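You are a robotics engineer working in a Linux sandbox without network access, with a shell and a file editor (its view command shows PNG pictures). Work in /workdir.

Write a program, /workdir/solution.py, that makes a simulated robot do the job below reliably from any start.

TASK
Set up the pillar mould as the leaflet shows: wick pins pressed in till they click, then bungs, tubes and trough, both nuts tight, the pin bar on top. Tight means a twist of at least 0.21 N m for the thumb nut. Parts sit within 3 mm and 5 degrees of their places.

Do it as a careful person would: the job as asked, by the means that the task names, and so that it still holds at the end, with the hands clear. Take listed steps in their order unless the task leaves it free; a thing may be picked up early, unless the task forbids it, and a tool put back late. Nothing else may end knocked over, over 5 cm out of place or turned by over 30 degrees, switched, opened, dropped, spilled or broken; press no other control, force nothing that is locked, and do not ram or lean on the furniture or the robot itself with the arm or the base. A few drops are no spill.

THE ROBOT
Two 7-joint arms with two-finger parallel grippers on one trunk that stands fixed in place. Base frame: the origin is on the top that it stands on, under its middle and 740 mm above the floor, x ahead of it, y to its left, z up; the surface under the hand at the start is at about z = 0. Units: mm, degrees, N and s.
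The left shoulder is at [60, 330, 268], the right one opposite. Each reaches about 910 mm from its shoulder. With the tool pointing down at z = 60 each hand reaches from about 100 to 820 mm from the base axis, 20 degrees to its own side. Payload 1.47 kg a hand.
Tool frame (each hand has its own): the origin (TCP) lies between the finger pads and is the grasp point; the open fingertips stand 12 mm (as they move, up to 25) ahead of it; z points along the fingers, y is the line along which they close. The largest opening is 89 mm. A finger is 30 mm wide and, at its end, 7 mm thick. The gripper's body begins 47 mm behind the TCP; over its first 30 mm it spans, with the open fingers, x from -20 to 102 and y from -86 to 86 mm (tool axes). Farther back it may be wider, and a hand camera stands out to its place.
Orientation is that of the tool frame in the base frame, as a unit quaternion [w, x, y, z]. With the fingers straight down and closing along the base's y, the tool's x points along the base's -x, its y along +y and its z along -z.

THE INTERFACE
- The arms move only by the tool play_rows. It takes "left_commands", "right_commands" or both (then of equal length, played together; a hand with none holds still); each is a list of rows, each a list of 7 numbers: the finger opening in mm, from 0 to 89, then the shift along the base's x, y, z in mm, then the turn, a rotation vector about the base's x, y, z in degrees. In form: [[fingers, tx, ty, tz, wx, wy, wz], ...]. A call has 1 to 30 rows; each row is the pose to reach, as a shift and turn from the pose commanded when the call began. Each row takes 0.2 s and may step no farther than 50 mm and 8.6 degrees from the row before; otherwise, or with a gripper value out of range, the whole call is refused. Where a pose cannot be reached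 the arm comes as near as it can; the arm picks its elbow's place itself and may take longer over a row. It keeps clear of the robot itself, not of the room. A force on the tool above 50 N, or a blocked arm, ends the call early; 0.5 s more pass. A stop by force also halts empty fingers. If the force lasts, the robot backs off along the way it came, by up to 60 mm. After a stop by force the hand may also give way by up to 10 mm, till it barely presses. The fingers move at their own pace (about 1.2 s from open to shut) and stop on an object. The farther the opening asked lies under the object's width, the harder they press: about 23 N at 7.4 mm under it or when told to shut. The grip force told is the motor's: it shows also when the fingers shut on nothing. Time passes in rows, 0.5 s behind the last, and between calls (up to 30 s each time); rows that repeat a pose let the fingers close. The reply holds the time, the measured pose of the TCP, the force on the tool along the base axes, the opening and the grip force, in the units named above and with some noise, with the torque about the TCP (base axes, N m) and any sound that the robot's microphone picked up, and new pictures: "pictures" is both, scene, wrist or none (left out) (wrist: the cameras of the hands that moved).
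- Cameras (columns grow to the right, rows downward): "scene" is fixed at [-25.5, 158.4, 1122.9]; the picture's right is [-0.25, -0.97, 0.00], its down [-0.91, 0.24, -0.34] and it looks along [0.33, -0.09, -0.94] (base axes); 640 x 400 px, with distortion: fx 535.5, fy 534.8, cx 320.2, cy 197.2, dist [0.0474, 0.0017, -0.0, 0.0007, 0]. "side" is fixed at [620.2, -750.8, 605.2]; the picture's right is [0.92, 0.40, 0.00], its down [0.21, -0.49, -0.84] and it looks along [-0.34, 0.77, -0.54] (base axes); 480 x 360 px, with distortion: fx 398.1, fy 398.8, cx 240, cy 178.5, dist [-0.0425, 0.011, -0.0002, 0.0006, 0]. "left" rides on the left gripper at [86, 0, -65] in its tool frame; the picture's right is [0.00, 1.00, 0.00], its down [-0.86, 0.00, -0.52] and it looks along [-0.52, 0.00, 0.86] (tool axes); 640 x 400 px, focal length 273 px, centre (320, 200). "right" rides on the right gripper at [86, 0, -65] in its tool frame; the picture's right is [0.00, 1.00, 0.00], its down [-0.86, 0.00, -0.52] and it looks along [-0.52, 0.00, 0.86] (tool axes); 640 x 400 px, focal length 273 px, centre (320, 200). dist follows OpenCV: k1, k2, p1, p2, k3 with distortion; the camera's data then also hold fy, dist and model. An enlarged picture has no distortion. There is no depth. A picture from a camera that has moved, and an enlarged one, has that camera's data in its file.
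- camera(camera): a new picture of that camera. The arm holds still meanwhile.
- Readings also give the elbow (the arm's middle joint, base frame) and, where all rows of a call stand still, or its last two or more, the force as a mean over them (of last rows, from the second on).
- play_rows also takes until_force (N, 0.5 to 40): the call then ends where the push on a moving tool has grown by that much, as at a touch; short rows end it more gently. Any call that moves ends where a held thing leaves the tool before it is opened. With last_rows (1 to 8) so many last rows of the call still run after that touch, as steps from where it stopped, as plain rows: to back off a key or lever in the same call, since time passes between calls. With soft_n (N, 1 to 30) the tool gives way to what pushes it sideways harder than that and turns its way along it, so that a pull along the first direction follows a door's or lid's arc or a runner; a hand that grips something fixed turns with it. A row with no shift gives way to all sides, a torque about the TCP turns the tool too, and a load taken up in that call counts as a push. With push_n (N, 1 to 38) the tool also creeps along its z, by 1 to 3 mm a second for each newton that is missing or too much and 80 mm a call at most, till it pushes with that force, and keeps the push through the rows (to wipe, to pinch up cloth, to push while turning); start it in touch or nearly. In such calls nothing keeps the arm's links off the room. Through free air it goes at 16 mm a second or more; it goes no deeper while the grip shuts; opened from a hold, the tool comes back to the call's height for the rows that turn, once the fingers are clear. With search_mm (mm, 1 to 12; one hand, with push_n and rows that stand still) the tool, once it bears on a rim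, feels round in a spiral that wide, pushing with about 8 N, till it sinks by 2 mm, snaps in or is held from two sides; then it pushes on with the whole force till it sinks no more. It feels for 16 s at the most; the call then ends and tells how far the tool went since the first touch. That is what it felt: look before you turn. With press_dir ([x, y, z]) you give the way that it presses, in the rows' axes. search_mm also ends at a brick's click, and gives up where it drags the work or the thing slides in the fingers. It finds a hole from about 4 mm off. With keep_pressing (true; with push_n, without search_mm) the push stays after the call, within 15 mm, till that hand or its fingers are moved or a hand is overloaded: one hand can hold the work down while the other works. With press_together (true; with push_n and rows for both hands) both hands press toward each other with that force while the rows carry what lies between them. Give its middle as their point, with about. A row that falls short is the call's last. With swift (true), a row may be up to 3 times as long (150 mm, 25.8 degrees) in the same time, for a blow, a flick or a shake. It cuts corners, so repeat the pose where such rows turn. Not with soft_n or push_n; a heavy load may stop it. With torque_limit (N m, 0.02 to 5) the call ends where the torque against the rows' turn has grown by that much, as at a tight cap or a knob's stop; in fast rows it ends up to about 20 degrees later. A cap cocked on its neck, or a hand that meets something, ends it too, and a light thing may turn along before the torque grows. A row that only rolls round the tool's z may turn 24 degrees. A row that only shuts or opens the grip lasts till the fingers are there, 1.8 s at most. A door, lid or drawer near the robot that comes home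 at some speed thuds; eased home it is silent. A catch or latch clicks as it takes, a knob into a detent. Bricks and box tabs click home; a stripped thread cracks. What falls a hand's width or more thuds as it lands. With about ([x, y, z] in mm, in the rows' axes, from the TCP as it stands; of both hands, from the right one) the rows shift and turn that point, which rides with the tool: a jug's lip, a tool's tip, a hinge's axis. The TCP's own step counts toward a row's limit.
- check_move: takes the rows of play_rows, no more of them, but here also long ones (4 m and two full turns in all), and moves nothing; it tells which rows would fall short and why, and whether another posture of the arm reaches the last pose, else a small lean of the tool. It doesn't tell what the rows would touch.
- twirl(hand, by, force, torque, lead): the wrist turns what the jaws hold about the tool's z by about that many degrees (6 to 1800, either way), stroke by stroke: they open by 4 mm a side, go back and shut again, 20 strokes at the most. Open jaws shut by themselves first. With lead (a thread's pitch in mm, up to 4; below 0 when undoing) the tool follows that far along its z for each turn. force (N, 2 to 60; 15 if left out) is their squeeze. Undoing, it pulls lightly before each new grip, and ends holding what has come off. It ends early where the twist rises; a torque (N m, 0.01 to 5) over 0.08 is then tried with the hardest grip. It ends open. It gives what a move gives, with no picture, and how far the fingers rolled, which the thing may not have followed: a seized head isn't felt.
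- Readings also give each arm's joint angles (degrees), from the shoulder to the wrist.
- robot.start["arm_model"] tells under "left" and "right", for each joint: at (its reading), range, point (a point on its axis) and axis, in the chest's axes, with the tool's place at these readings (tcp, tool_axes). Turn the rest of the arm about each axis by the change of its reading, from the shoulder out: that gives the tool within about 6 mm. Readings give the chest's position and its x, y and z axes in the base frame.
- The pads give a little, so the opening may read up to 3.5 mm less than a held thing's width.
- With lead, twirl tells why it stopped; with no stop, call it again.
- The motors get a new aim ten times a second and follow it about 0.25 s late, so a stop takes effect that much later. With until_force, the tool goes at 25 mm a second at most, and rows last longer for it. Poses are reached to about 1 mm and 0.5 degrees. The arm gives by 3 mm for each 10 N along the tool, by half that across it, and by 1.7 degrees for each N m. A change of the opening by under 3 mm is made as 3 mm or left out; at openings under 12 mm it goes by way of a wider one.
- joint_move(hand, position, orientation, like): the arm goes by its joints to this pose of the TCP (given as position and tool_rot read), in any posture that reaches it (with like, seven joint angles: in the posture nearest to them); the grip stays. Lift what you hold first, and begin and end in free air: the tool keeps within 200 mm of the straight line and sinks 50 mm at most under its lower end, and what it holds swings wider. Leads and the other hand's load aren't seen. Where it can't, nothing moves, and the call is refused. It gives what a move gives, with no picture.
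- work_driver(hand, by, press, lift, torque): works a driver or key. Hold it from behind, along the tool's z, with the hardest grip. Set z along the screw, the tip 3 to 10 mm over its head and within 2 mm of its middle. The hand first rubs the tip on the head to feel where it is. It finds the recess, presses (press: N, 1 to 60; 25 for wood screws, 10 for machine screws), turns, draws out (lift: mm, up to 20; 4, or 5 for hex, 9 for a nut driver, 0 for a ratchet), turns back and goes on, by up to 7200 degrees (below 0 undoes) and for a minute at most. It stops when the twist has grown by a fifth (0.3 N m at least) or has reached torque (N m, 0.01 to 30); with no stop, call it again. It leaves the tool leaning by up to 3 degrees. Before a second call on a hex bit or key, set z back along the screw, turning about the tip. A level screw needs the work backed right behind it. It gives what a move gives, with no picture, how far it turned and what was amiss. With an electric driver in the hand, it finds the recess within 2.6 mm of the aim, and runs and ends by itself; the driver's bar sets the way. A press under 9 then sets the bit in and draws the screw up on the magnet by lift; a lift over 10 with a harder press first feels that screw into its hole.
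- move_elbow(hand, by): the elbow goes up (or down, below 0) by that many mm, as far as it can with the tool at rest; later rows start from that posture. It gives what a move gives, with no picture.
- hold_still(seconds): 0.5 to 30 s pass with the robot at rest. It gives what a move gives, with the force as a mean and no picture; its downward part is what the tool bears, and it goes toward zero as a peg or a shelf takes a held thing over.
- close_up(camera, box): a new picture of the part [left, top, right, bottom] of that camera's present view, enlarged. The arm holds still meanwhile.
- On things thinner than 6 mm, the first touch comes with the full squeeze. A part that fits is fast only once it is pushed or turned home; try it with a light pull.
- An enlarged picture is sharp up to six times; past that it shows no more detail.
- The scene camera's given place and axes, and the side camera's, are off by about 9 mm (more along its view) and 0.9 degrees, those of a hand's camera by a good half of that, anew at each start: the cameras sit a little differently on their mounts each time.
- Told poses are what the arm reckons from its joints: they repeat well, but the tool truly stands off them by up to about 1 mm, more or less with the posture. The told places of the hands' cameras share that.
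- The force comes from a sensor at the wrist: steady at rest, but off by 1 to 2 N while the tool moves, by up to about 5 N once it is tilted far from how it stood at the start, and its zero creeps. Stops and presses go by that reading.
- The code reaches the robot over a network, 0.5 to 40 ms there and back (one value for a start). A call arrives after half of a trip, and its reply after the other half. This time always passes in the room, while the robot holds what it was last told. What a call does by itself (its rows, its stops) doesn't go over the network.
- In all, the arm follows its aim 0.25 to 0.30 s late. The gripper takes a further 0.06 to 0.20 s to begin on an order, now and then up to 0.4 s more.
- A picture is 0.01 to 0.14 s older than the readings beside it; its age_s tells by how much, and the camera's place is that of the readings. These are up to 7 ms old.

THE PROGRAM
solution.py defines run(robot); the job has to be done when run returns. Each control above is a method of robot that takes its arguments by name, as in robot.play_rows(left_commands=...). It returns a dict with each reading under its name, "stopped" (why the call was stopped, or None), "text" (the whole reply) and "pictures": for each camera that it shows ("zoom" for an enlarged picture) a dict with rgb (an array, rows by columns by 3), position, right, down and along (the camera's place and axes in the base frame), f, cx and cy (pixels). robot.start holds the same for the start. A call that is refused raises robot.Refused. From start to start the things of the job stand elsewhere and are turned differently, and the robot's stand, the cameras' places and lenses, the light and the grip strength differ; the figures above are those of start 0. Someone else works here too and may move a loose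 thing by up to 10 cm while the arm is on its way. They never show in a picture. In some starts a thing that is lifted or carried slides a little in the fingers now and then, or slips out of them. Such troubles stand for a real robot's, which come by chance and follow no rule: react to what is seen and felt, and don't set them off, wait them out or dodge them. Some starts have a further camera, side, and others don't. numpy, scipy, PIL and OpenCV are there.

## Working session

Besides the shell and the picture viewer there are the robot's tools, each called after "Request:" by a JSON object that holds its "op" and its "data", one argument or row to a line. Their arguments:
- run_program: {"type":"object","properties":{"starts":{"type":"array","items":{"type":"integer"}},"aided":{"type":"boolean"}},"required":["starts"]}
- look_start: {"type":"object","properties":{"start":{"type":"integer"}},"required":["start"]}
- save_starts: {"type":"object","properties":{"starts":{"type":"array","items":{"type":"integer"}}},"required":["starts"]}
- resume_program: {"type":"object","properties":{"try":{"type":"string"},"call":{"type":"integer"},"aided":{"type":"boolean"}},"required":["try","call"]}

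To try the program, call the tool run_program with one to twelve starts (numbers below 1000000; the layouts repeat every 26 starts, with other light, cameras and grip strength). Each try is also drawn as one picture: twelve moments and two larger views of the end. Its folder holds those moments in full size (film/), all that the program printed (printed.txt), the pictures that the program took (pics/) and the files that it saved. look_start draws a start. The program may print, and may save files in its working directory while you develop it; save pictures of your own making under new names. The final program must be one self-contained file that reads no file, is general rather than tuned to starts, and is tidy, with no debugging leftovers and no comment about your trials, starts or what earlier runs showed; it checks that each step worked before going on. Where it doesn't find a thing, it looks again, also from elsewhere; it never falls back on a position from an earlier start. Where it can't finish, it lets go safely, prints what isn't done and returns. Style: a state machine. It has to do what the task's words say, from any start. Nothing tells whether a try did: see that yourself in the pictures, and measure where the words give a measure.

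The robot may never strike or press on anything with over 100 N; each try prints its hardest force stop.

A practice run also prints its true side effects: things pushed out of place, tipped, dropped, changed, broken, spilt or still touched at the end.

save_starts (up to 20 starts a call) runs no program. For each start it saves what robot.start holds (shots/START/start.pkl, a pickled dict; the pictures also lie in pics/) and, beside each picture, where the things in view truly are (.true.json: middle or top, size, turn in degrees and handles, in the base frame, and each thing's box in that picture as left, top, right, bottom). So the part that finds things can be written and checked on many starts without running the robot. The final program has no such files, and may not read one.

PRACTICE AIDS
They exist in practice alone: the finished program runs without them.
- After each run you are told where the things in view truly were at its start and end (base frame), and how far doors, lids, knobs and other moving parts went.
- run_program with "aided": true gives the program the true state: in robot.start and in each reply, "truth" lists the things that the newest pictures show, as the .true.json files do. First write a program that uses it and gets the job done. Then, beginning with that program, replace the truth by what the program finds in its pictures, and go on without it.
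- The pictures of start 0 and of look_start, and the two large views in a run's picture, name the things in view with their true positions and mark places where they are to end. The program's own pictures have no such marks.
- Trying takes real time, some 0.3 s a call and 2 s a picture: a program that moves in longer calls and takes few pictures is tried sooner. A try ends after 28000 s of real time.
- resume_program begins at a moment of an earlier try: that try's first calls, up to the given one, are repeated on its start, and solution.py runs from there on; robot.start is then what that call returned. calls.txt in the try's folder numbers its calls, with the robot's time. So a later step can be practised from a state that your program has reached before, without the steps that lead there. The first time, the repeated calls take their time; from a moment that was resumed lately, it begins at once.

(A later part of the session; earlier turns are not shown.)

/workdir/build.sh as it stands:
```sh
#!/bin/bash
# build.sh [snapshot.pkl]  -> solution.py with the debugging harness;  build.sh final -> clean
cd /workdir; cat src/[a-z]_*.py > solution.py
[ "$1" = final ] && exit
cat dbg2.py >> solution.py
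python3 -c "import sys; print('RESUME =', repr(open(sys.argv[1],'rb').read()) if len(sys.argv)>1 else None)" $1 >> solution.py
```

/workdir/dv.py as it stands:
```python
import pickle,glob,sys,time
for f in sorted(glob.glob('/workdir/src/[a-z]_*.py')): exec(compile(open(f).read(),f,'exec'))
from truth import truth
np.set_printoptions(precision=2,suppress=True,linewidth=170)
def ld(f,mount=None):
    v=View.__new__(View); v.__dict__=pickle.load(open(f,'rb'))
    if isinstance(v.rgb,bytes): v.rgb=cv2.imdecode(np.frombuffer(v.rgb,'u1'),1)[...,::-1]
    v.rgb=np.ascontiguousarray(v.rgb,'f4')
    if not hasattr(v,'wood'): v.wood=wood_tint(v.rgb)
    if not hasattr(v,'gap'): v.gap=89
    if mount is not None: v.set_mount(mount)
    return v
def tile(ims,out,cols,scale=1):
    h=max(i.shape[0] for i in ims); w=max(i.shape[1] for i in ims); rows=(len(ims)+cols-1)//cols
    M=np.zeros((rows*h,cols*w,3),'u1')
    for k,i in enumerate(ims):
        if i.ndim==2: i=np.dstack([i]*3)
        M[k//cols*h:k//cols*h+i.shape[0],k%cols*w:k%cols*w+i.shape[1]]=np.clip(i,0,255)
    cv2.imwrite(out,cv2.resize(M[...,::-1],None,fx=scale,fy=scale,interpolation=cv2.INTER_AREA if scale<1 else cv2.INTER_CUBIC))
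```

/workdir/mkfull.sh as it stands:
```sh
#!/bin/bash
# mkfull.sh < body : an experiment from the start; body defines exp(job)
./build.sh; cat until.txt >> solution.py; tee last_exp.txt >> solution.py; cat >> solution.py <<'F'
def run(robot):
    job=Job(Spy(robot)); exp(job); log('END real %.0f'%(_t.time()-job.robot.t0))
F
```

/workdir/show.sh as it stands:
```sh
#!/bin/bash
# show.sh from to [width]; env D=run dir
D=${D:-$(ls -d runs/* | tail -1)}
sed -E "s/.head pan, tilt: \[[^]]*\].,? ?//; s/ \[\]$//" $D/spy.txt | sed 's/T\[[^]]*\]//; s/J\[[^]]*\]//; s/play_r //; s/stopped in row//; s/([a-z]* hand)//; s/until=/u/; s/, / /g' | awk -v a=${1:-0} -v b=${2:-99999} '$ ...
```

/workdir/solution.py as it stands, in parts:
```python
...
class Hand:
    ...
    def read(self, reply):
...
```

```bash
cd /workdir; D=runs/053_start81 ./show.sh 28 46 200; echo ...; D=runs/053_start81 ./show.sh 182 200 200;  echo ...; D=runs/053_start81 ./show.sh 222 314 330
```

```text
28 l t369.1 [489.4 -116.6 284.1] F[0.2 -0.5 -0.3]  g0.0 
29 joint_ l t371.9 [317.2 203.5 284.8] F[0.3 -0.3 -0.1]  g0.0 
30 hold_s r secon=0.5 t372.9 [190.7 -687.5 379.8] F[-0.2 0.1 0.0]  g88.7 
31 l t373.9 [263.3 229.6 284.6] F[0.5 -0.3 0.0]  g0.0 
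33 l u4.0 t380.4 [263.8 229.7 134.6] F[0.2 -0.5 -0.4]  g0.0 
34 l u4.0 t384.4 [263.7 229.9 50.3] F[0.4 -0.3 -0.2]  g0.0 
35 l u3 t387.5 [263.8 229.9 24.6] F[0.0 -0.6 0.0]  g0.0 
36 l u6 t393.4 [263.9 131.2 24.2] F[0.3 -0.5 -0.3]  g0.0  [' 27 : TOUCH']
37 l t395.6 [263.1 131.1 285.6] F[0.0 -0.6 -0.6]  g0.0 
   # > shove -> hunt
38 joint_ l t398.2 [212.0 55.7 285.2] F[0.4 -0.2 -0.4]  g0.0 
39 hold_s r secon=0.5 t399.2 [190.7 -687.5 379.8] F[-0.2 0.1 -0.2]  g88.7 
40 l t401.2 [212.5 54.9 284.8] F[0.0 -0.4 -0.4]  g70.0 
42 joint_ l t403.1 [352.4 78.0 284.9] F[-0.1 -0.2 -0.2]  g70.0 
43 hold_s r secon=0.5 t404.2 [190.8 -687.5 379.8] F[-0.3 0.0 -0.1]  g88.7 
45 joint_ l t406.1 [353.7 219.5 285.9] F[0.3 -0.4 -0.1]  g70.0 
46 hold_s r secon=0.5 t407.1 [190.7 -687.6 379.8] F[0.0 0.2 0.0]  g88.7 
...
182 l t688.2 [218.3 568.0 284.2] F[-0.3 -0.9 -1.4]  g4.1 
183 joint_ l t691.8 [344.2 198.7 284.8] F[0.3 -0.6 -1.2]  g4.1 
184 hold_s r secon=0.5 t692.8 [190.7 -687.6 379.8] F[0.0 0.0 0.0]  g88.7 
185 l u4.0 t697.1 [344.0 198.9 189.7] F[0.0 -0.7 -1.0]  g4.1 
   # marks 186 r5.3 NONE
   # search base 187 (328.6 198.2 0 90.0)
   # marks 187 r5.3 NONE
   # marks 187 r5.3 NONE
   # > carry -> feed
188 l t698.3 [344.0 198.9 189.6] F[0.1 -0.7 -1.2]  g4.1 
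189 l u4.0 t700.5 [344.5 199.0 152.9] F[0.2 -0.8 -1.0]  g4.1 
190 l u3 t702.0 [344.6 199.1 148.1] F[0.0 -0.6 -0.3]  g4.1  [' 5 : TOUCH']
191 l t702.7 [344.3 199.0 153.1] F[0.2 -0.7 -1.1]  g4.1 
192 l t703.5 [346.1 198.6 152.9] F[0.1 -0.7 -1.1]  g4.1 
193 l u3 t704.9 [346.1 199.0 148.2] F[0.1 -0.6 -0.5]  g4.1  [' 4 : TOUCH']
194 l t705.6 [345.7 199.1 153.0] F[0.0 -0.8 -1.0]  g4.1 
195 l u4.0 t707.2 [326.1 198.6 161.0] F[0.4 -0.5 -1.2]  g4.1 
196 l u3 t710.0 [325.9 199.0 137.9] F[0.0 -0.7 -0.3]  g4.1  [' 11 : TOUCH']
197 l t710.7 [325.9 199.2 153.9] F[0.0 -0.8 -1.0]  g4.1 
   # NOTE out 126.8
198 l t711.5 [343.4 199.4 153.9] F[-0.1 -0.6 -1.3]  g4.1 
199 l u3 t713.1 [342.8 198.7 146.7] F[-0.1 -0.5 -1.2]  g4.1  [' 6 : TOUCH']
200 l t713.9 [343.1 199.1 153.6] F[0.2 -0.5 -1.3]  g4.1 
...
222 l t738.3 [347.4 199.2 153.9] F[0.1 -0.7 -1.1]  g4.1 
223 l u3 t739.9 [347.5 199.1 148.0] F[0.0 -0.6 -0.4]  g4.1  [' 5 : TOUCH']
224 l t740.6 [347.5 199.0 154.1] F[0.1 -0.6 -1.0]  g4.1 
225 l t741.4 [341.5 199.5 153.9] F[0.3 -0.5 -0.9]  g4.1 
226 l u3 t743.1 [341.4 199.2 145.4] F[0.3 -0.6 -1.2]  g4.1  [' 6 : TOUCH']
   # > feed -> press
227 l push_=7 press=[0 0 -1] t744.5 [344.9 198.5 138.9] F[-1.1 -1.0 7.7]  g4.1 
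228 l push_=12 press=[0 0 -1] t745.8 [345.7 199.3 139.0] F[-0.8 -1.0 10.6]  g4.1 
229 l push_=15 press=[0 0 -1] t747.1 [344.0 199.1 137.8] F[-2.1 -0.5 14.1]  g4.1  ['heard: snap']
   # > press -> let_go
230 l t748.9 [343.8 199.1 137.8] F[0.1 -0.6 -0.9]  g24.0 
231 l t750.1 [342.9 199.7 185.6] F[0.3 -0.4 -0.8]  g24.0 
232 l t751.2 [342.1 200.0 284.8] F[0.4 -0.5 -1.0]  g24.0 
   # > let_go -> choose
   # NOTE pin phase over
233 joint_ l t752.8 [432.4 367.6 284.8] F[-0.4 -0.2 -0.2]  g24.0 
234 hold_s r secon=0.5 t753.8 [190.9 -687.4 379.8] F[-0.1 -0.1 0.1]  g88.7 
235 l t755.2 [432.6 367.3 284.9] F[-0.1 -0.3 -0.3]  g42.0 
   # search bung 236 (434.0 367.5 0 0.0)
   # > approach -> grasp
238 l u4.0 t761.8 [432.1 367.1 137.5] F[-0.1 -0.4 -0.4]  g42.0 
239 l u4.0 t765.4 [432.2 366.9 63.5] F[-0.1 -0.3 -0.4]  g42.0 
   # marks 240 r2.25 0:1.3,1.9
241 l u4.0 t766.1 [433.9 369.1 63.8] F[-0.1 -0.4 -0.5]  g42.0 
242 l u3 t768.7 [433.8 369.3 33.2] F[0.1 -0.4 -0.4]  g42.0 
243 l t770.2 [433.8 369.4 33.6] F[-0.1 -0.4 -0.4]  g21.6 
   # > grasp -> lift
   # marks 244 r2.25 0:0.0,0.2
245 l t771.4 [433.7 369.2 63.7] F[-0.3 -0.3 -0.5]  g20.7 
246 l t773.3 [433.8 369.0 285.2] F[0.0 -0.4 -0.7]  g20.7 
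   # hold [-0.1 -0.2 33.6] 195.06
   # > lift -> carry
247 joint_ l t774.7 [329.6 298.7 285.0] F[0.3 -0.4 -0.1]  g20.7 
248 hold_s r secon=0.5 t775.7 [190.7 -687.5 379.8] F[-0.1 -0.1 0.2]  g88.7 
249 l u4.0 t780.1 [329.3 298.9 189.6] F[-0.1 -0.5 -0.5]  g20.7 
   # marks 250 r2.25 0:0.1,-0.2
   # marks 251 r5.3 50:0.4,0.1 100:-0.2,0.1
   # > carry -> feed
252 l t780.9 [329.4 298.9 189.9] F[0.0 -0.6 -0.6]  g20.7 
253 l u4.0 t781.7 [329.8 298.9 185.4] F[0.0 -0.5 -0.5]  g20.7 
254 l u2 t784.2 [329.5 298.9 165.3] F[0.0 -0.2 -0.5]  g26.9 
   # > feed -> let_go
255 l t785.6 [329.5 298.9 165.3] F[0.0 -0.2 -0.3]  g41.7  ['heard: thud']
256 l t786.5 [329.8 298.8 189.8] F[-0.2 -0.4 -0.5]  g41.7 
   # marks 257 r17 0:-0.0,-0.7
258 l t787.7 [329.6 298.6 285.3] F[0.0 -0.3 -0.6]  g41.7 
   # > let_go -> choose
259 joint_ l t789.8 [349.6 644.2 284.9] F[-0.3 -0.3 -0.7]  g41.7 
260 hold_s r secon=0.5 t790.8 [190.8 -687.4 379.8] F[0.0 -0.1 0.3]  g88.7 
261 l t791.8 [350.2 643.4 285.2] F[-0.3 -0.4 -0.5]  g41.7 
   # search bung 262 (353.0 651.0 0 0.0) (323.0 565.5 0 0.0)
   # > approach -> grasp
264 l u4.0 t798.4 [350.3 643.1 137.4] F[-0.1 -0.4 -0.5]  g41.7 
265 l u4.0 t801.9 [349.7 643.7 63.6] F[0.0 -0.5 -0.5]  g41.7 
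   # marks 266 r2.25 0:1.3,4.2
267 l u4.0 t802.7 [350.7 647.4 63.5] F[0.1 -0.4 -0.5]  g41.7 
268 l u3 t805.3 [351.2 647.4 33.8] F[0.1 -0.1 -0.6]  g41.7 
269 l t806.8 [351.5 647.3 34.4] F[-0.5 -0.4 1.4]  g21.2 
   # > grasp -> lift
   # marks 270 r2.25 0:0.0,0.2
271 l t808.2 [351.2 647.2 63.7] F[0.1 -0.5 -1.0]  g21.2 
272 l t810.2 [351.2 647.6 285.3] F[0.2 -0.4 -0.6]  g20.7 
   # hold [ 0.4 -0.2 34.4] 135.23
   # > lift -> carry
273 joint_ l t812.8 [329.1 99.2 284.8] F[-0.2 -0.3 -0.8]  g20.7 
274 hold_s r secon=0.5 t813.8 [190.8 -687.5 379.8] F[0.0 0.1 0.3]  g88.7 
275 l u4.0 t818.1 [330.0 99.1 190.0] F[-0.2 -0.3 -0.5]  g20.7 
   # marks 276 r2.25 0:0.1,-0.2
   # marks 277 r5.3 -100:-0.7,0.7 -50:-1.2,0.6
   # > carry -> feed
278 l t819.0 [328.5 99.9 189.5] F[0.0 -0.4 -0.6]  g20.7 
279 l u4.0 t819.8 [328.9 99.4 186.2] F[-0.1 -0.3 -0.5]  g20.7 
280 l u2 t822.3 [328.7 100.1 166.7] F[-0.1 -0.4 -0.5]  g26.9 
   # > feed -> let_go
281 l t823.7 [328.6 100.1 166.7] F[0.0 -0.4 -0.4]  g41.7  ['heard: thud']
282 l t824.6 [328.1 100.2 189.9] F[-0.2 -0.5 -0.6]  g41.7 
   # marks 283 r17 0:0.5,-0.3
284 l t825.8 [328.4 100.0 284.9] F[-0.1 -0.4 -0.6]  g41.7 
   # > let_go -> choose
   # NOTE nut plan False
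285 joint_ l t827.5 [365.1 -138.0 284.8] F[-0.1 -0.4 -0.6]  g41.7 
286 hold_s r secon=0.5 t828.5 [190.7 -687.5 379.8] F[0.0 0.0 0.3]  g88.7 
287 l t829.7 [365.5 -138.2 284.9] F[-0.1 -0.3 -0.5]  g45.6 
   # search nut 288 (261.0 -246.5 0 0.0) (364.5 -138.5 0 0.0)
   # > approach -> grasp
290 l u4.0 t836.3 [365.7 -137.9 135.8] F[-0.1 -0.3 -0.2]  g45.6 
291 l u4.0 t839.7 [365.6 -138.0 67.3] F[-0.4 -0.3 -0.4]  g45.6 
   # marks 292 r3.7 0:0.1,-0.2
293 l u3 t842.3 [365.9 -137.9 37.3] F[-0.1 -0.4 -0.3]  g45.6 
294 l t843.8 [365.9 -138.0 37.3] F[-0.4 -0.5 -0.3]  g29.9 
   # > grasp -> lift
   # marks 295 r3.7 0:0.6,-0.0
296 l t845.0 [365.4 -137.9 66.7] F[-0.2 -0.3 -1.3]  g29.9 
297 l t846.9 [365.4 -137.3 285.2] F[-0.2 -0.2 -1.3]  g29.6 
   # hold [ 0.1 -0.3 37.3] 210.13
   # > lift -> carry
298 joint_ l t848.9 [327.9 359.3 284.5] F[0.0 -0.3 -1.2]  g29.6 
299 hold_s r secon=0.5 t849.9 [190.8 -687.5 379.8] F[-0.1 -0.1 0.2]  g88.7 
300 l u4.0 t854.3 [328.7 359.6 190.1] F[-0.3 -0.2 -1.1]  g29.6 
   # marks 301 r3.7 0:0.0,0.0
   # marks 302 r11.6 NONE
303 l t855.3 [328.5 359.6 239.6] F[-0.3 -0.5 -1.4]  g29.6 
304 l t857.5 [329.2 232.4 240.4] F[-0.1 -0.2 -1.2]  g29.6 
   # search base 305 (330.8 198.9 0 90.0)
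   # marks 305 r11.6 NONE
   # marks 305 r11.6 NONE
   # > carry -> feed
306 l t858.9 [329.2 232.6 189.4] F[-0.6 -0.3 -1.2]  g29.6 
307 l t860.4 [328.2 360.4 189.8] F[-0.2 -0.5 -1.2]  g29.6 
308 l u4.0 t862.1 [329.0 360.2 169.4] F[-0.2 -0.3 -1.2]  g29.6 
309 l t862.9 [329.0 360.2 169.4] F[-0.2 -0.3 -1.1]  g29.6 
310 l u3 t864.5 [329.3 360.1 162.3] F[0.5 -0.3 -1.0]  g29.6  [' 6 : TOUCH']
311 l push_=9 press=[0 0 -1] searc=4 t870.0 [329.9 359.7 155.5] F[0.2 0.6 0.6]  g29.6  ['the left tool went since the first touch: [-0.1 -0.1 -0.3]' ' 4 : it sank and bears again or is held from two sides; the commanded pose is now the measured one']
   # > feed -> tighten
   # NOTE off (0 0) tighten [  1.2   0.2 118.2]  went since the first touch: [-0.1 -0.1 -0.3]
312 l t870.7 [326.0 358.4 181.4] F[-0.5 -3.1 -17.2]  g27.5 
313 l t871.5 [331.9 359.0 181.4] F[-0.7 -3.2 -16.8]  g27.5 
314 l u4.0 t872.5 [335.7 360.7 182.2] F[0.2 -0.2 -0.1]  g14.5  [' 3 : the held thing left the tool; the commanded pose is now the measured one']
```

```bash
cd /workdir; python3 vv.py 053_start81 186 187 c=2 s=1; cat vv.py | head -30
```

```text
# vv.py run n n n ... -> m.png : views with the marks expected (green) and found (magenta)
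from dv import *
import os
D=sorted(glob.glob('runs/'+sys.argv[1]+'*'))[0]; ims=[]
args=sys.argv[2:]; sc=1; cols=2
for a in list(args):
    if a.startswith('s='): sc=float(a[2:]); args.remove(a)
    if a.startswith('c='): cols=int(a[2:]); args.remove(a)
for a in args:
    d=D
    if ':' in a: d=sorted(glob.glob('runs/'+a.split(':')[0]+'*'))[0]; a=a.split(':')[1]
    n=int(a); v=ld(f'{d}/v{n:04d}.pkl'); im=np.ascontiguousarray(255*(v.rgb/255)**0.8,'u1')
    if os.path.exists(f'{d}/m{n:04d}.pkl'):
        c,y,(pl,z,r,sh),sl=pickle.load(open(f'{d}/m{n:04d}.pkl','rb')); P=Pose(c,y); M=Marks(pl,z,r,globals()[sh])
        for al in pl:
            for p in v.project(P.point(al,z)+r*heading(np.arange(0,360,45.))): cv2.circle(im,tuple(int(x) for x in np.clip(p,-99,999)),1,(0,255,0),-1)
        for al,cc in find_marks(v,P,M,sl):
            for p in v.project(cc+r*heading(np.arange(22,360,45.))): cv2.circle(im,tuple(int(x) for x in p),1,(255,0,255),-1)
    cv2.putText(im,a,(5,20),0,0.7,(255,255,0),2); ims.append(im)
tile(ims,'m.png',cols,sc)
```

View /workdir/m.png

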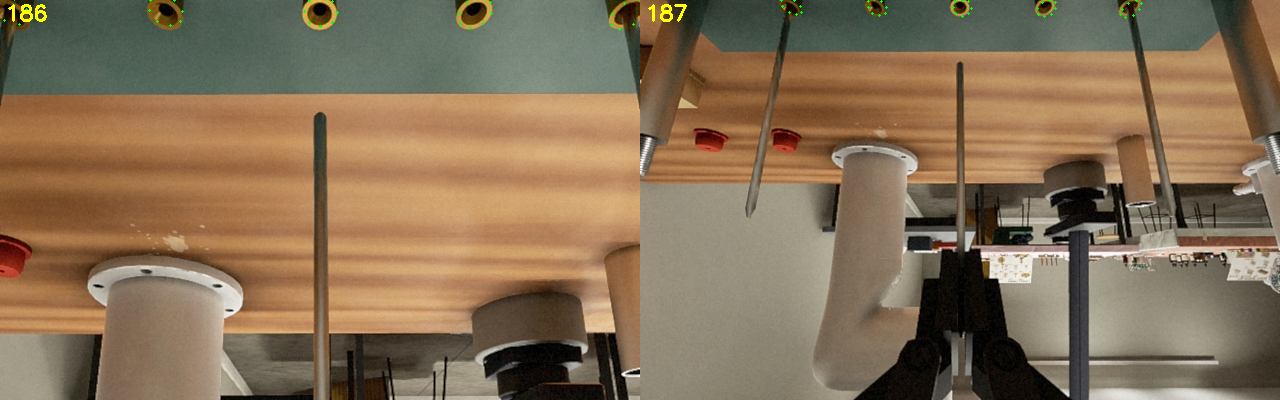

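```bash
cd /workdir; cp -r src src_v5; (echo "SEED=1; CAP=4500; RATES={}"; cat inject.txt) | ./mkfull.sh; python3 -c "import ast;ast.parse(open('solution.py').read())"
```

```text
(no output)
```

Request:
{"op": "run_program", "data": {
  "starts": [104,105,106,108,109,110,113,115,117,119,122,124]
}}

```text
start 104: the program ran to its end; ended at 1458 s after 698 calls; force stops 0; side effects: none; picture: runs/054_start104/film.png
truly, at the start (base frame, mm): mould base middle [340.0, 82.0, 63.0], turned -94.0 degrees; bung middle [264.0, 533.0, 10.0], turned 72.0 degrees; mould tube middle [315.0, -405.0, 45.0], turned -96.0 degrees; bung middle [337.0, 425.0, 10.0], turned 102.0 degrees; mould tube middle [531.0, -176.0, 45.0], turned -14.0 degrees; bung middle [438.0, 458.0, 10.0], turned -154.0 degrees; mould tube middle [197.0, -265.0, 45.0], turned -142.0 degrees; bung middle [170.0, 273.0, 10.0], turned -113.0 degrees; mould tube middle [410.0, -234.0, 45.0], turned -179.0 degrees; bung middle [340.0, 361.0, 10.0], turned 47.0 degrees; mould tube middle [439.0, -97.0, 45.0], turned -166.0 degrees; pouring trough middle [195.0, 10.0, 8.0], turned -100.0 degrees; pin bar middle [466.0, 124.0, 8.0], turned 91.0 degrees; wick pin middle [227.0, 405.0, 74.0], turned 93.0 degrees; wick pin middle [230.0, 364.0, 74.0], turned 93.0 degrees; wick pin middle [235.0, 323.0, 74.0], turned 93.0 degrees
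truly, at the end (base frame, mm): mould base middle [340.0, 82.0, 63.0], turned -94.0 degrees; bung middle [343.0, 133.0, 22.0], turned -38.0 degrees; mould tube middle [336.0, 32.0, 61.0], turned -24.0 degrees; bung middle [336.0, 32.0, 22.0], turned 19.0 degrees; mould tube middle [343.0, 133.0, 61.0], turned -33.0 degrees; bung middle [340.0, 83.0, 22.0], turned 134.0 degrees; mould tube middle [334.0, -18.0, 61.0], turned 95.0 degrees; bung middle [346.0, 183.0, 22.0], turned 12.0 degrees; mould tube middle [339.0, 83.0, 61.0], turned -138.0 degrees; bung middle [333.0, -18.0, 22.0], turned -84.0 degrees; mould tube middle [346.0, 183.0, 61.0], turned 176.0 degrees; pouring trough middle [340.0, 83.0, 114.0], turned -94.0 degrees; pin bar middle [339.0, 82.0, 130.0], turned 87.0 degrees; wick pin middle [340.0, 82.0, 80.0], turned -125.0 degrees; wick pin middle [343.0, 132.0, 80.0], turned 25.0 degrees; wick pin middle [336.0, 33.0, 80.0], turned -95.0 degrees
The mould is set up.

start 105: the program ran to its end; ended at 1243 s after 717 calls; force stops 0; side effects: none; picture: runs/054_start105/film.png
truly, at the start (base frame, mm): mould base middle [337.0, -126.0, 63.0], turned -88.0 degrees; bung middle [344.0, 147.0, 10.0], turned 65.0 degrees; mould tube middle [342.0, -572.0, 45.0], turned -28.0 degrees; bung middle [493.0, 337.0, 10.0], turned 61.0 degrees; mould tube middle [118.0, -154.0, 45.0], turned 142.0 degrees; bung middle [465.0, 249.0, 10.0], turned 50.0 degrees; mould tube middle [409.0, -354.0, 45.0], turned 60.0 degrees; bung middle [150.0, -77.0, 10.0], turned -18.0 degrees; mould tube middle [287.0, -459.0, 45.0], turned 16.0 degrees; bung middle [404.0, 361.0, 10.0], turned -131.0 degrees; mould tube middle [222.0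, -347.0, 45.0], turned -137.0 degrees; pouring trough middle [218.0, -100.0, 8.0], turned -91.0 degrees; pin bar middle [445.0, -89.0, 8.0], turned -87.0 degrees; wick pin middle [150.0, 226.0, 74.0], turned 82.0 degrees; wick pin middle [145.0, 186.0, 74.0], turned 82.0 degrees; wick pin middle [142.0, 145.0, 74.0], turned 82.0 degrees
truly, at the end (base frame, mm): mould base middle [337.0, -126.0, 63.0], turned -88.0 degrees; bung middle [340.0, -226.0, 22.0], turned 78.0 degrees; mould tube middle [338.0, -126.0, 61.0], turned 77.0 degrees; bung middle [338.0, -126.0, 22.0], turned 3.0 degrees; mould tube middle [340.0, -226.0, 61.0], turned 71.0 degrees; bung middle [340.0, -176.0, 22.0], turned 11.0 degrees; mould tube middle [333.0, -26.0, 61.0], turned 124.0 degrees; bung middle [333.0, -26.0, 22.0], turned 59.0 degrees; mould tube middle [335.0, -76.0, 61.0], turned 108.0 degrees; bung middle [335.0, -76.0, 22.0], turned 161.0 degrees; mould tube middle [340.0, -176.0, 61.0], turned 77.0 degrees; pouring trough middle [218.0, -100.0, 8.0], turned -91.0 degrees; pin bar middle [445.0, -89.0, 8.0], turned -87.0 degrees; wick pin middle [336.0, -76.0, 80.0], turned -89.0 degrees; wick pin middle [337.0, -126.0, 80.0], turned 92.0 degrees; wick pin middle [339.0, -176.0, 80.0], turned -129.0 degrees
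The tube slipped out of the fingers.
Stopped: finding a tube within reach for -100 did not work
Not done: tube at -100, trough at +0, nut at -160, nut at +160, bar at +0

start 106: the program ran to its end; ended at 1440 s after 675 calls; force stops 0; side effects: none; picture: runs/054_start106/film.png
truly, at the start (base frame, mm): mould base middle [362.0, 229.0, 63.0], turned -87.0 degrees; bung middle [93.0, 477.0, 10.0], turned -92.0 degrees; mould tube middle [230.0, -155.0, 45.0], turned 92.0 degrees; bung middle [509.0, 605.0, 10.0], turned 147.0 degrees; mould tube middle [336.0, -72.0, 45.0], turned -174.0 degrees; bung middle [129.0, 550.0, 10.0], turned 57.0 degrees; mould tube middle [506.0, -119.0, 45.0], turned 80.0 degrees; bung middle [388.0, 575.0, 10.0], turned -19.0 degrees; mould tube middle [378.0, -146.0, 45.0], turned -42.0 degrees; bung middle [405.0, 653.0, 10.0], turned -124.0 degrees; mould tube middle [290.0, -186.0, 45.0], turned 113.0 degrees; pouring trough middle [158.0, 80.0, 8.0], turned -78.0 degrees; pin bar middle [458.0, 177.0, 8.0], turned 97.0 degrees; wick pin middle [268.0, 566.0, 74.0], turned 86.0 degrees; wick pin middle [265.0, 485.0, 74.0], turned 86.0 degrees; wick pin middle [259.0, 405.0, 74.0], turned 86.0 degrees
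truly, at the end (base frame, mm): mould base middle [362.0, 229.0, 63.0], turned -87.0 degrees; bung middle [356.0, 329.0, 22.0], turned -29.0 degrees; mould tube middle [363.0, 180.0, 61.0], turned 139.0 degrees; bung middle [362.0, 229.0, 22.0], turned 53.0 degrees; mould tube middle [356.0, 330.0, 61.0], turned -171.0 degrees; bung middle [364.0, 179.0, 22.0], turned -78.0 degrees; mould tube middle [359.0, 278.0, 61.0], turned 68.0 degrees; bung middle [367.0, 129.0, 22.0], turned -98.0 degrees; mould tube middle [361.0, 229.0, 61.0], turned -40.0 degrees; bung middle [359.0, 278.0, 22.0], turned 143.0 degrees; mould tube middle [366.0, 130.0, 61.0], turned 145.0 degrees; pouring trough middle [361.0, 229.0, 114.0], turned -87.0 degrees; pin bar middle [360.0, 229.0, 130.0], turned 93.0 degrees; wick pin middle [361.0, 229.0, 80.0], turned -21.0 degrees; wick pin middle [359.0, 279.0, 80.0], turned -22.0 degrees; wick pin middle [364.0, 179.0, 80.0], turned -23.0 degrees
The mould is set up.

start 108: the program ran to its end; ended at 2278 s after 1417 calls; force stops 0; side effects: none; picture: runs/054_start108/film.png
truly, at the start (base frame, mm): mould base middle [339.0, -92.0, 63.0], turned -90.0 degrees; bung middle [405.0, 411.0, 10.0], turned -57.0 degrees; mould tube middle [482.0, -350.0, 45.0], turned 12.0 degrees; bung middle [452.0, 41.0, 10.0], turned 121.0 degrees; mould tube middle [107.0, -135.0, 45.0], turned 14.0 degrees; bung middle [456.0, 102.0, 10.0], turned -89.0 degrees; mould tube middle [238.0, -386.0, 45.0], turned -45.0 degrees; bung middle [381.0, 137.0, 10.0], turned -175.0 degrees; mould tube middle [344.0, -331.0, 45.0], turned 22.0 degrees; bung middle [185.0, 335.0, 10.0], turned 151.0 degrees; mould tube middle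 [526.0, -535.0, 45.0], turned 16.0 degrees; pouring trough middle [226.0, -148.0, 8.0], turned -91.0 degrees; pin bar middle [448.0, -180.0, 8.0], turned -104.0 degrees; wick pin middle [203.0, 236.0, 74.0], turned 56.0 degrees; wick pin middle [181.0, 202.0, 74.0], turned 56.0 degrees; wick pin middle [160.0, 166.0, 74.0], turned 56.0 degrees
truly, at the end (base frame, mm): mould base middle [339.0, -92.0, 63.0], turned -90.0 degrees; bung middle [339.0, -93.0, 22.0], turned -140.0 degrees; mould tube middle [482.0, -350.0, 45.0], turned 12.0 degrees; bung middle [161.0, 534.0, 11.0], turned 167.0 degrees; mould tube middle [107.0, -135.0, 45.0], turned 14.0 degrees; bung middle [337.0, -194.0, 34.0], turned -71.0 degrees; mould tube middle [238.0, -386.0, 45.0], turned -45.0 degrees; bung middle [338.0, -142.0, 22.0], turned 68.0 degrees; mould tube middle [344.0, -331.0, 45.0], turned 22.0 degrees; bung middle [339.0, -42.0, 22.0], turned 62.0 degrees; mould tube middle [526.0, -535.0, 45.0], turned 16.0 degrees; pouring trough middle [226.0, -148.0, 8.0], turned -91.0 degrees; pin bar middle [448.0, -180.0, 8.0], turned -103.0 degrees; wick pin middle [339.0, -92.0, 80.0], turned -20.0 degrees; wick pin middle [339.0, 8.0, 80.0], turned -79.0 degrees; wick pin middle [339.0, -42.0, 80.0], turned -139.0 degrees
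The pin slipped out of the fingers.
The bung slipped out of the fingers.
The bung slipped out of the fingers.
Stopped: finding a bung within reach for +100 did not work
Not done: bung at +100, tube at -100, tube at -50, tube at +0, tube at +50, tube at +100, trough at +0, nut at -160, nut at +160, bar at +0

start 109: the program ran to its end; ended at 1666 s after 844 calls; force stops 1, the hardest at 50 N; side effects: none; picture: runs/054_start109/film.png
truly, at the start (base frame, mm): mould base middle [347.0, 184.0, 63.0], turned -88.0 degrees; bung middle [354.0, 436.0, 10.0], turned -153.0 degrees; mould tube middle [125.0, -138.0, 45.0], turned -68.0 degrees; bung middle [424.0, 567.0, 10.0], turned 107.0 degrees; mould tube middle [368.0, -58.0, 45.0], turned -139.0 degrees; bung middle [95.0, 500.0, 10.0], turned -82.0 degrees; mould tube middle [526.0, -44.0, 45.0], turned 98.0 degrees; bung middle [388.0, 507.0, 10.0], turned -1.0 degrees; mould tube middle [227.0, -148.0, 45.0], turned 45.0 degrees; bung middle [107.0, 662.0, 10.0], turned 64.0 degrees; mould tube middle [345.0, -214.0, 45.0], turned -52.0 degrees; pouring trough middle [244.0, 144.0, 8.0], turned -88.0 degrees; pin bar middle [454.0, 150.0, 8.0], turned -100.0 degrees; wick pin middle [248.0, 565.0, 74.0], turned 87.0 degrees; wick pin middle [245.0, 525.0, 74.0], turned 87.0 degrees; wick pin middle [246.0, 483.0, 74.0], turned 87.0 degrees
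truly, at the end (base frame, mm): mould base middle [347.0, 184.0, 63.0], turned -88.0 degrees; bung middle [350.0, 85.0, 22.0], turned 134.0 degrees; mould tube middle [350.0, 85.0, 61.0], turned -82.0 degrees; bung middle [347.0, 185.0, 22.0], turned 13.0 degrees; mould tube middle [344.0, 285.0, 61.0], turned -137.0 degrees; bung middle [344.0, 285.0, 22.0], turned -47.0 degrees; mould tube middle [346.0, 234.0, 61.0], turned 84.0 degrees; bung middle [348.0, 134.0, 22.0], turned -85.0 degrees; mould tube middle [346.0, 185.0, 61.0], turned 61.0 degrees; bung middle [346.0, 234.0, 22.0], turned -78.0 degrees; mould tube middle [348.0, 134.0, 61.0], turned -7.0 degrees; pouring trough middle [347.0, 183.0, 114.0], turned -89.0 degrees; pin bar middle [348.0, 183.0, 130.0], turned -89.0 degrees; wick pin middle [347.0, 184.0, 80.0], turned -26.0 degrees; wick pin middle [346.0, 234.0, 80.0], turned -25.0 degrees; wick pin middle [349.0, 134.0, 80.0], turned -23.0 degrees
The mould is set up.

start 110: the program ran to its end; ended at 3286 s after 1649 calls; force stops 0; side effects: none; picture: runs/054_start110/film.png
truly, at the start (base frame, mm): mould base middle [333.0, 200.0, 63.0], turned -90.0 degrees; bung middle [105.0, 581.0, 10.0], turned 2.0 degrees; mould tube middle [439.0, -29.0, 45.0], turned -151.0 degrees; bung middle [514.0, 473.0, 10.0], turned -144.0 degrees; mould tube middle [451.0, -122.0, 45.0], turned 116.0 degrees; bung middle [410.0, 661.0, 10.0], turned -12.0 degrees; mould tube middle [181.0, -66.0, 45.0], turned -78.0 degrees; bung middle [118.0, 221.0, 10.0], turned 67.0 degrees; mould tube middle [289.0, -80.0, 45.0], turned -56.0 degrees; bung middle [145.0, 426.0, 10.0], turned 134.0 degrees; mould tube middle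 [243.0, -143.0, 45.0], turned -106.0 degrees; pouring trough middle [230.0, 189.0, 8.0], turned -90.0 degrees; pin bar middle [420.0, 142.0, 8.0], turned -90.0 degrees; wick pin middle [266.0, 623.0, 74.0], turned 108.0 degrees; wick pin middle [279.0, 585.0, 74.0], turned 108.0 degrees; wick pin middle [294.0, 546.0, 74.0], turned 108.0 degrees
truly, at the end (base frame, mm): mould base middle [333.0, 200.0, 63.0], turned -90.0 degrees; bung middle [105.0, 581.0, 10.0], turned 2.0 degrees; mould tube middle [439.0, -29.0, 45.0], turned -151.0 degrees; bung middle [514.0, 473.0, 10.0], turned -144.0 degrees; mould tube middle [451.0, -122.0, 45.0], turned 116.0 degrees; bung middle [410.0, 661.0, 10.0], turned -12.0 degrees; mould tube middle [181.0, -66.0, 45.0], turned -78.0 degrees; bung middle [118.0, 221.0, 10.0], turned 67.0 degrees; mould tube middle [289.0, -80.0, 45.0], turned -56.0 degrees; bung middle [145.0, 426.0, 10.0], turned 134.0 degrees; mould tube middle [243.0, -143.0, 45.0], turned -106.0 degrees; pouring trough middle [233.0, 189.0, 8.0], turned -90.0 degrees; pin bar middle [483.0, 141.0, 9.0], turned -90.0 degrees; wick pin middle [340.0, 206.0, 20.0], turned 13.0 degrees; wick pin middle [333.0, 150.0, 80.0], turned -26.0 degrees; wick pin middle [334.0, 300.0, 80.0], turned -28.0 degrees
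The bar slipped out of the fingers.
Stopped: harness time cap
Not done: pin at +50, bung at -100, bung at -50, bung at +0, bung at +50, bung at +100, tube at -100, tube at -50, tube at +0, tube at +50, tube at +100, trough at +0, nut at -160, nut at +160, bar at +0

start 113: the program ran to its end; ended at 1876 s after 975 calls; force stops 0; side effects: none; picture: runs/054_start113/film.png
truly, at the start (base frame, mm): mould base middle [315.0, 85.0, 63.0], turned -85.0 degrees; bung middle [512.0, 493.0, 10.0], turned 28.0 degrees; mould tube middle [473.0, -304.0, 45.0], turned -100.0 degrees; bung middle [89.0, 497.0, 10.0], turned 146.0 degrees; mould tube middle [322.0, -327.0, 45.0], turned 123.0 degrees; bung middle [447.0, 580.0, 10.0], turned 138.0 degrees; mould tube middle [452.0, 21.0, 45.0], turned 176.0 degrees; bung middle [320.0, 313.0, 10.0], turned -4.0 degrees; mould tube middle [347.0, -237.0, 45.0], turned 150.0 degrees; bung middle [257.0, 310.0, 10.0], turned 139.0 degrees; mould tube middle [442.0, -200.0, 45.0], turned 55.0 degrees; pouring trough middle [124.0, -87.0, 8.0], turned 95.0 degrees; pin bar middle [505.0, 366.0, 8.0], turned -12.0 degrees; wick pin middle [296.0, 549.0, 74.0], turned 81.0 degrees; wick pin middle [289.0, 509.0, 74.0], turned 81.0 degrees; wick pin middle [286.0, 468.0, 74.0], turned 81.0 degrees
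truly, at the end (base frame, mm): mould base middle [315.0, 85.0, 63.0], turned -85.0 degrees; bung middle [323.0, -15.0, 22.0], turned -39.0 degrees; mould tube middle [323.0, -15.0, 61.0], turned -36.0 degrees; bung middle [307.0, 185.0, 22.0], turned -128.0 degrees; mould tube middle [318.0, 36.0, 61.0], turned -172.0 degrees; bung middle [319.0, 36.0, 22.0], turned 42.0 degrees; mould tube middle [307.0, 185.0, 61.0], turned 167.0 degrees; bung middle [315.0, 86.0, 22.0], turned 1.0 degrees; mould tube middle [314.0, 86.0, 61.0], turned -160.0 degrees; bung middle [311.0, 135.0, 22.0], turned 106.0 degrees; mould tube middle [310.0, 135.0, 61.0], turned 105.0 degrees; pouring trough middle [315.0, 85.0, 114.0], turned 94.0 degrees; pin bar middle [315.0, 84.0, 130.0], turned -86.0 degrees; wick pin middle [315.0, 85.0, 80.0], turned -17.0 degrees; wick pin middle [311.0, 135.0, 80.0], turned -22.0 degrees; wick pin middle [319.0, 35.0, 80.0], turned -19.0 degrees
The trough slipped out of the fingers.
The mould is set up.

start 115: the program ran to its end; ended at 1492 s after 829 calls; force stops 0; side effects: none; picture: runs/054_start115/film.png
truly, at the start (base frame, mm): mould base middle [330.0, 50.0, 63.0], turned -90.0 degrees; bung middle [398.0, 279.0, 10.0], turned -154.0 degrees; mould tube middle [169.0, -213.0, 45.0], turned 35.0 degrees; bung middle [311.0, 510.0, 10.0], turned 96.0 degrees; mould tube middle [421.0, -202.0, 45.0], turned 22.0 degrees; bung middle [487.0, 502.0, 10.0], turned -86.0 degrees; mould tube middle [435.0, -129.0, 45.0], turned 61.0 degrees; bung middle [153.0, 264.0, 10.0], turned 139.0 degrees; mould tube middle [335.0, -428.0, 45.0], turned 103.0 degrees; bung middle [8.0, 244.0, 10.0], turned -73.0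 degrees; mould tube middle [399.0, -352.0, 45.0], turned -47.0 degrees; pouring trough middle [235.0, 50.0, 8.0], turned -90.0 degrees; pin bar middle [428.0, 74.0, 8.0], turned 83.0 degrees; wick pin middle [280.0, 430.0, 74.0], turned 92.0 degrees; wick pin middle [282.0, 390.0, 74.0], turned 92.0 degrees; wick pin middle [286.0, 348.0, 74.0], turned 92.0 degrees
truly, at the end (base frame, mm): mould base middle [330.0, 50.0, 63.0], turned -90.0 degrees; bung middle [152.0, 339.0, 14.0], turned -137.0 degrees; mould tube middle [169.0, -213.0, 45.0], turned 35.0 degrees; bung middle [330.0, -50.0, 22.0], turned 9.0 degrees; mould tube middle [421.0, -202.0, 45.0], turned 22.0 degrees; bung middle [330.0, 0.0, 22.0], turned -167.0 degrees; mould tube middle [435.0, -129.0, 45.0], turned 61.0 degrees; bung middle [330.0, 50.0, 22.0], turned 49.0 degrees; mould tube middle [335.0, -428.0, 45.0], turned 103.0 degrees; bung middle [8.0, 244.0, 10.0], turned -73.0 degrees; mould tube middle [399.0, -352.0, 45.0], turned -47.0 degrees; pouring trough middle [511.0, -350.0, 8.0], turned 90.0 degrees; pin bar middle [428.0, 73.0, 8.0], turned 83.0 degrees; wick pin middle [330.0, 100.0, 80.0], turned 14.0 degrees; wick pin middle [330.0, 0.0, 80.0], turned -27.0 degrees; wick pin middle [330.0, 50.0, 80.0], turned -49.0 degrees
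The pin slipped out of the fingers.
The bung slipped out of the fingers.
The bung slipped out of the fingers.
Stopped: finding a bung within reach for +50 did not work
Not done: bung at +50, bung at +100, tube at -100, tube at -50, tube at +0, tube at +50, tube at +100, trough at +0, nut at -160, nut at +160, bar at +0

start 117: the program ran to its end; ended at 2970 s after 1501 calls; force stops 0; side effects: none; picture: runs/054_start117/film.png
truly, at the start (base frame, mm): mould base middle [324.0, 96.0, 63.0], turned -89.0 degrees; bung middle [471.0, 265.0, 10.0], turned -85.0 degrees; mould tube middle [472.0, 69.0, 45.0], turned -35.0 degrees; bung middle [142.0, 195.0, 10.0], turned -162.0 degrees; mould tube middle [479.0, -108.0, 45.0], turned -122.0 degrees; bung middle [464.0, 464.0, 10.0], turned 113.0 degrees; mould tube middle [172.0, -252.0, 45.0], turned -64.0 degrees; bung middle [373.0, 419.0, 10.0], turned 169.0 degrees; mould tube middle [412.0, 121.0, 45.0], turned 6.0 degrees; bung middle [410.0, 350.0, 10.0], turned -2.0 degrees; mould tube middle [238.0, -132.0, 45.0], turned -170.0 degrees; pouring trough middle [229.0, 80.0, 8.0], turned -91.0 degrees; pin bar middle [128.0, -1.0, 8.0], turned -94.0 degrees; wick pin middle [198.0, 528.0, 74.0], turned 111.0 degrees; wick pin middle [212.0, 490.0, 74.0], turned 111.0 degrees; wick pin middle [229.0, 452.0, 74.0], turned 111.0 degrees
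truly, at the end (base frame, mm): mould base middle [324.0, 96.0, 63.0], turned -89.0 degrees; bung middle [326.0, -3.0, 22.0], turned -102.0 degrees; mould tube middle [323.0, 147.0, 61.0], turned -68.0 degrees; bung middle [323.0, 196.0, 22.0], turned -53.0 degrees; mould tube middle [326.0, 46.0, 61.0], turned -91.0 degrees; bung middle [324.0, 146.0, 22.0], turned 51.0 degrees; mould tube middle [327.0, -3.0, 61.0], turned -66.0 degrees; bung middle [325.0, 96.0, 22.0], turned 94.0 degrees; mould tube middle [323.0, 196.0, 61.0], turned -23.0 degrees; bung middle [326.0, 46.0, 22.0], turned -62.0 degrees; mould tube middle [325.0, 96.0, 61.0], turned -154.0 degrees; pouring trough middle [325.0, 96.0, 114.0], turned -89.0 degrees; pin bar middle [128.0, -1.0, 8.0], turned -94.0 degrees; wick pin middle [323.0, 146.0, 80.0], turned 10.0 degrees; wick pin middle [325.0, 46.0, 80.0], turned -26.0 degrees; wick pin middle [323.0, 196.0, 80.0], turned -25.0 degrees
The pin slipped out of the fingers.
The pin slipped out of the fingers.
The pin slipped out of the fingers.
The pin slipped out of the fingers.
Stopped: harness time cap
Not done: bar at +0

start 119: the program ran to its end; ended at 2379 s after 1262 calls; force stops 0; side effects: none; picture: runs/054_start119/film.png
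truly, at the start (base frame, mm): mould base middle [340.0, -121.0, 63.0], turned -90.0 degrees; bung middle [457.0, 286.0, 10.0], turned -105.0 degrees; mould tube middle [476.0, -221.0, 45.0], turned 19.0 degrees; bung middle [232.0, 360.0, 10.0], turned 36.0 degrees; mould tube middle [283.0, -379.0, 45.0], turned -80.0 degrees; bung middle [466.0, 164.0, 10.0], turned -136.0 degrees; mould tube middle [365.0, -415.0, 45.0], turned -116.0 degrees; bung middle [265.0, 175.0, 10.0], turned -99.0 degrees; mould tube middle [197.0, -371.0, 45.0], turned 121.0 degrees; bung middle [451.0, 76.0, 10.0], turned 142.0 degrees; mould tube middle [441.0, -558.0, 45.0], turned -28.0 degrees; pouring trough middle [225.0, -143.0, 8.0], turned -91.0 degrees; pin bar middle [414.0, -148.0, 8.0], turned -91.0 degrees; wick pin middle [120.0, 144.0, 74.0], turned 102.0 degrees; wick pin middle [132.0, 104.0, 74.0], turned 102.0 degrees; wick pin middle [137.0, 66.0, 74.0], turned 102.0 degrees
truly, at the end (base frame, mm): mould base middle [339.0, -121.0, 63.0], turned -90.0 degrees; bung middle [339.0, -71.0, 22.0], turned -161.0 degrees; mould tube middle [339.0, -21.0, 61.0], turned 63.0 degrees; bung middle [340.0, -21.0, 22.0], turned 171.0 degrees; mould tube middle [339.0, -71.0, 61.0], turned -6.0 degrees; mould tube middle [339.0, -120.0, 61.0], turned 74.0 degrees; bung middle [339.0, -171.0, 22.0], turned -111.0 degrees; mould tube middle [338.0, -221.0, 61.0], turned -78.0 degrees; mould tube middle [339.0, -171.0, 61.0], turned 62.0 degrees; pouring trough middle [339.0, -121.0, 114.0], turned -90.0 degrees; pin bar middle [339.0, -120.0, 130.0], turned -90.0 degrees; wick pin middle [339.0, -121.0, 80.0], turned 141.0 degrees; wick pin middle [340.0, -71.0, 80.0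], turned -60.0 degrees; wick pin middle [339.0, -171.0, 80.0], turned -29.0 degrees; wick pin middle [340.0, -21.0, 80.0], turned 93.0 degrees; wick pin middle [339.0, -221.0, 80.0], turned 96.0 degrees
The bung slipped out of the fingers.
The tube slipped out of the fingers.
The tube slipped out of the fingers.
The tube slipped out of the fingers.
The nut slipped out of the fingers.
The mould is set up.

start 122: the program ran to its end; ended at 1608 s after 793 calls; force stops 0; side effects: none; picture: runs/054_start122/film.png
truly, at the start (base frame, mm): mould base middle [333.0, 217.0, 63.0], turned -92.0 degrees; bung middle [399.0, 705.0, 10.0], turned -92.0 degrees; mould tube middle [318.0, -249.0, 45.0], turned -134.0 degrees; bung middle [95.0, 566.0, 10.0], turned 131.0 degrees; mould tube middle [108.0, 62.0, 45.0], turned 38.0 degrees; bung middle [195.0, 441.0, 10.0], turned -115.0 degrees; mould tube middle [425.0, 0.0, 45.0], turned -127.0 degrees; bung middle [332.0, 651.0, 10.0], turned -166.0 degrees; mould tube middle [120.0, -175.0, 45.0], turned -52.0 degrees; bung middle [454.0, 544.0, 10.0], turned 90.0 degrees; mould tube middle [184.0, -177.0, 45.0], turned -18.0 degrees; pouring trough middle [235.0, 200.0, 8.0], turned -90.0 degrees; pin bar middle [432.0, 202.0, 8.0], turned -96.0 degrees; wick pin middle [265.0, 595.0, 74.0], turned 87.0 degrees; wick pin middle [263.0, 555.0, 74.0], turned 87.0 degrees; wick pin middle [263.0, 513.0, 74.0], turned 87.0 degrees
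truly, at the end (base frame, mm): mould base middle [333.0, 217.0, 63.0], turned -92.0 degrees; bung middle [335.0, 267.0, 22.0], turned 164.0 degrees; mould tube middle [332.0, 217.0, 61.0], turned -91.0 degrees; bung middle [330.0, 167.0, 22.0], turned -8.0 degrees; mould tube middle [335.0, 267.0, 61.0], turned 66.0 degrees; bung middle [337.0, 316.0, 22.0], turned -9.0 degrees; mould tube middle [338.0, 316.0, 61.0], turned -144.0 degrees; bung middle [332.0, 217.0, 22.0], turned 88.0 degrees; mould tube middle [328.0, 117.0, 61.0], turned 161.0 degrees; bung middle [328.0, 117.0, 22.0], turned 0.0 degrees; mould tube middle [330.0, 167.0, 61.0], turned -51.0 degrees; pouring trough middle [333.0, 217.0, 114.0], turned 88.0 degrees; pin bar middle [333.0, 217.0, 130.0], turned -92.0 degrees; wick pin middle [333.0, 217.0, 80.0], turned -29.0 degrees; wick pin middle [335.0, 267.0, 80.0], turned -30.0 degrees; wick pin middle [331.0, 167.0, 80.0], turned -29.0 degrees
The mould is set up.

start 124: the program ran to its end; ended at 2805 s after 1470 calls; force stops 0; side effects: none; picture: runs/054_start124/film.png
truly, at the start (base frame, mm): mould base middle [334.0, 2.0, 63.0], turned -94.0 degrees; bung middle [409.0, 358.0, 10.0], turned 116.0 degrees; mould tube middle [91.0, -49.0, 45.0], turned 120.0 degrees; bung middle [478.0, 312.0, 10.0], turned 56.0 degrees; mould tube middle [129.0, -215.0, 45.0], turned -116.0 degrees; bung middle [392.0, 266.0, 10.0], turned 38.0 degrees; mould tube middle [103.0, -152.0, 45.0], turned 137.0 degrees; bung middle [97.0, 207.0, 10.0], turned 14.0 degrees; mould tube middle [344.0, -308.0, 45.0], turned -94.0 degrees; bung middle [448.0, 180.0, 10.0], turned -82.0 degrees; mould tube middle [258.0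, -332.0, 45.0], turned -176.0 degrees; pouring trough middle [229.0, 22.0, 8.0], turned -91.0 degrees; pin bar middle [428.0, -28.0, 8.0], turned -94.0 degrees; wick pin middle [274.0, 388.0, 74.0], turned 109.0 degrees; wick pin middle [287.0, 350.0, 74.0], turned 109.0 degrees; wick pin middle [303.0, 312.0, 74.0], turned 109.0 degrees
truly, at the end (base frame, mm): mould base middle [333.0, 2.0, 63.0], turned -94.0 degrees; bung middle [337.0, 52.0, 22.0], turned 48.0 degrees; mould tube middle [337.0, 52.0, 61.0], turned -25.0 degrees; bung middle [333.0, 2.0, 22.0], turned -12.0 degrees; mould tube middle [330.0, -48.0, 61.0], turned -121.0 degrees; bung middle [330.0, -48.0, 22.0], turned -14.0 degrees; mould tube middle [333.0, 2.0, 61.0], turned 14.0 degrees; bung middle [340.0, 102.0, 22.0], turned 85.0 degrees; mould tube middle [339.0, 102.0, 61.0], turned -40.0 degrees; bung middle [326.0, -98.0, 22.0], turned -136.0 degrees; mould tube middle [325.0, -98.0, 61.0], turned 14.0 degrees; pouring trough middle [333.0, 1.0, 114.0], turned -94.0 degrees; pin bar middle [407.0, -27.0, 9.0], turned -95.0 degrees; wick pin middle [333.0, 2.0, 80.0], turned 29.0 degrees; wick pin middle [337.0, 51.0, 80.0], turned 82.0 degrees; wick pin middle [330.0, -48.0, 80.0], turned 84.0 degrees
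The bar slipped out of the fingers.
The tube slipped out of the fingers.
The tube slipped out of the fingers.
The trough slipped out of the fingers.
Stopped: harness time cap
Not done: bar at +0
```

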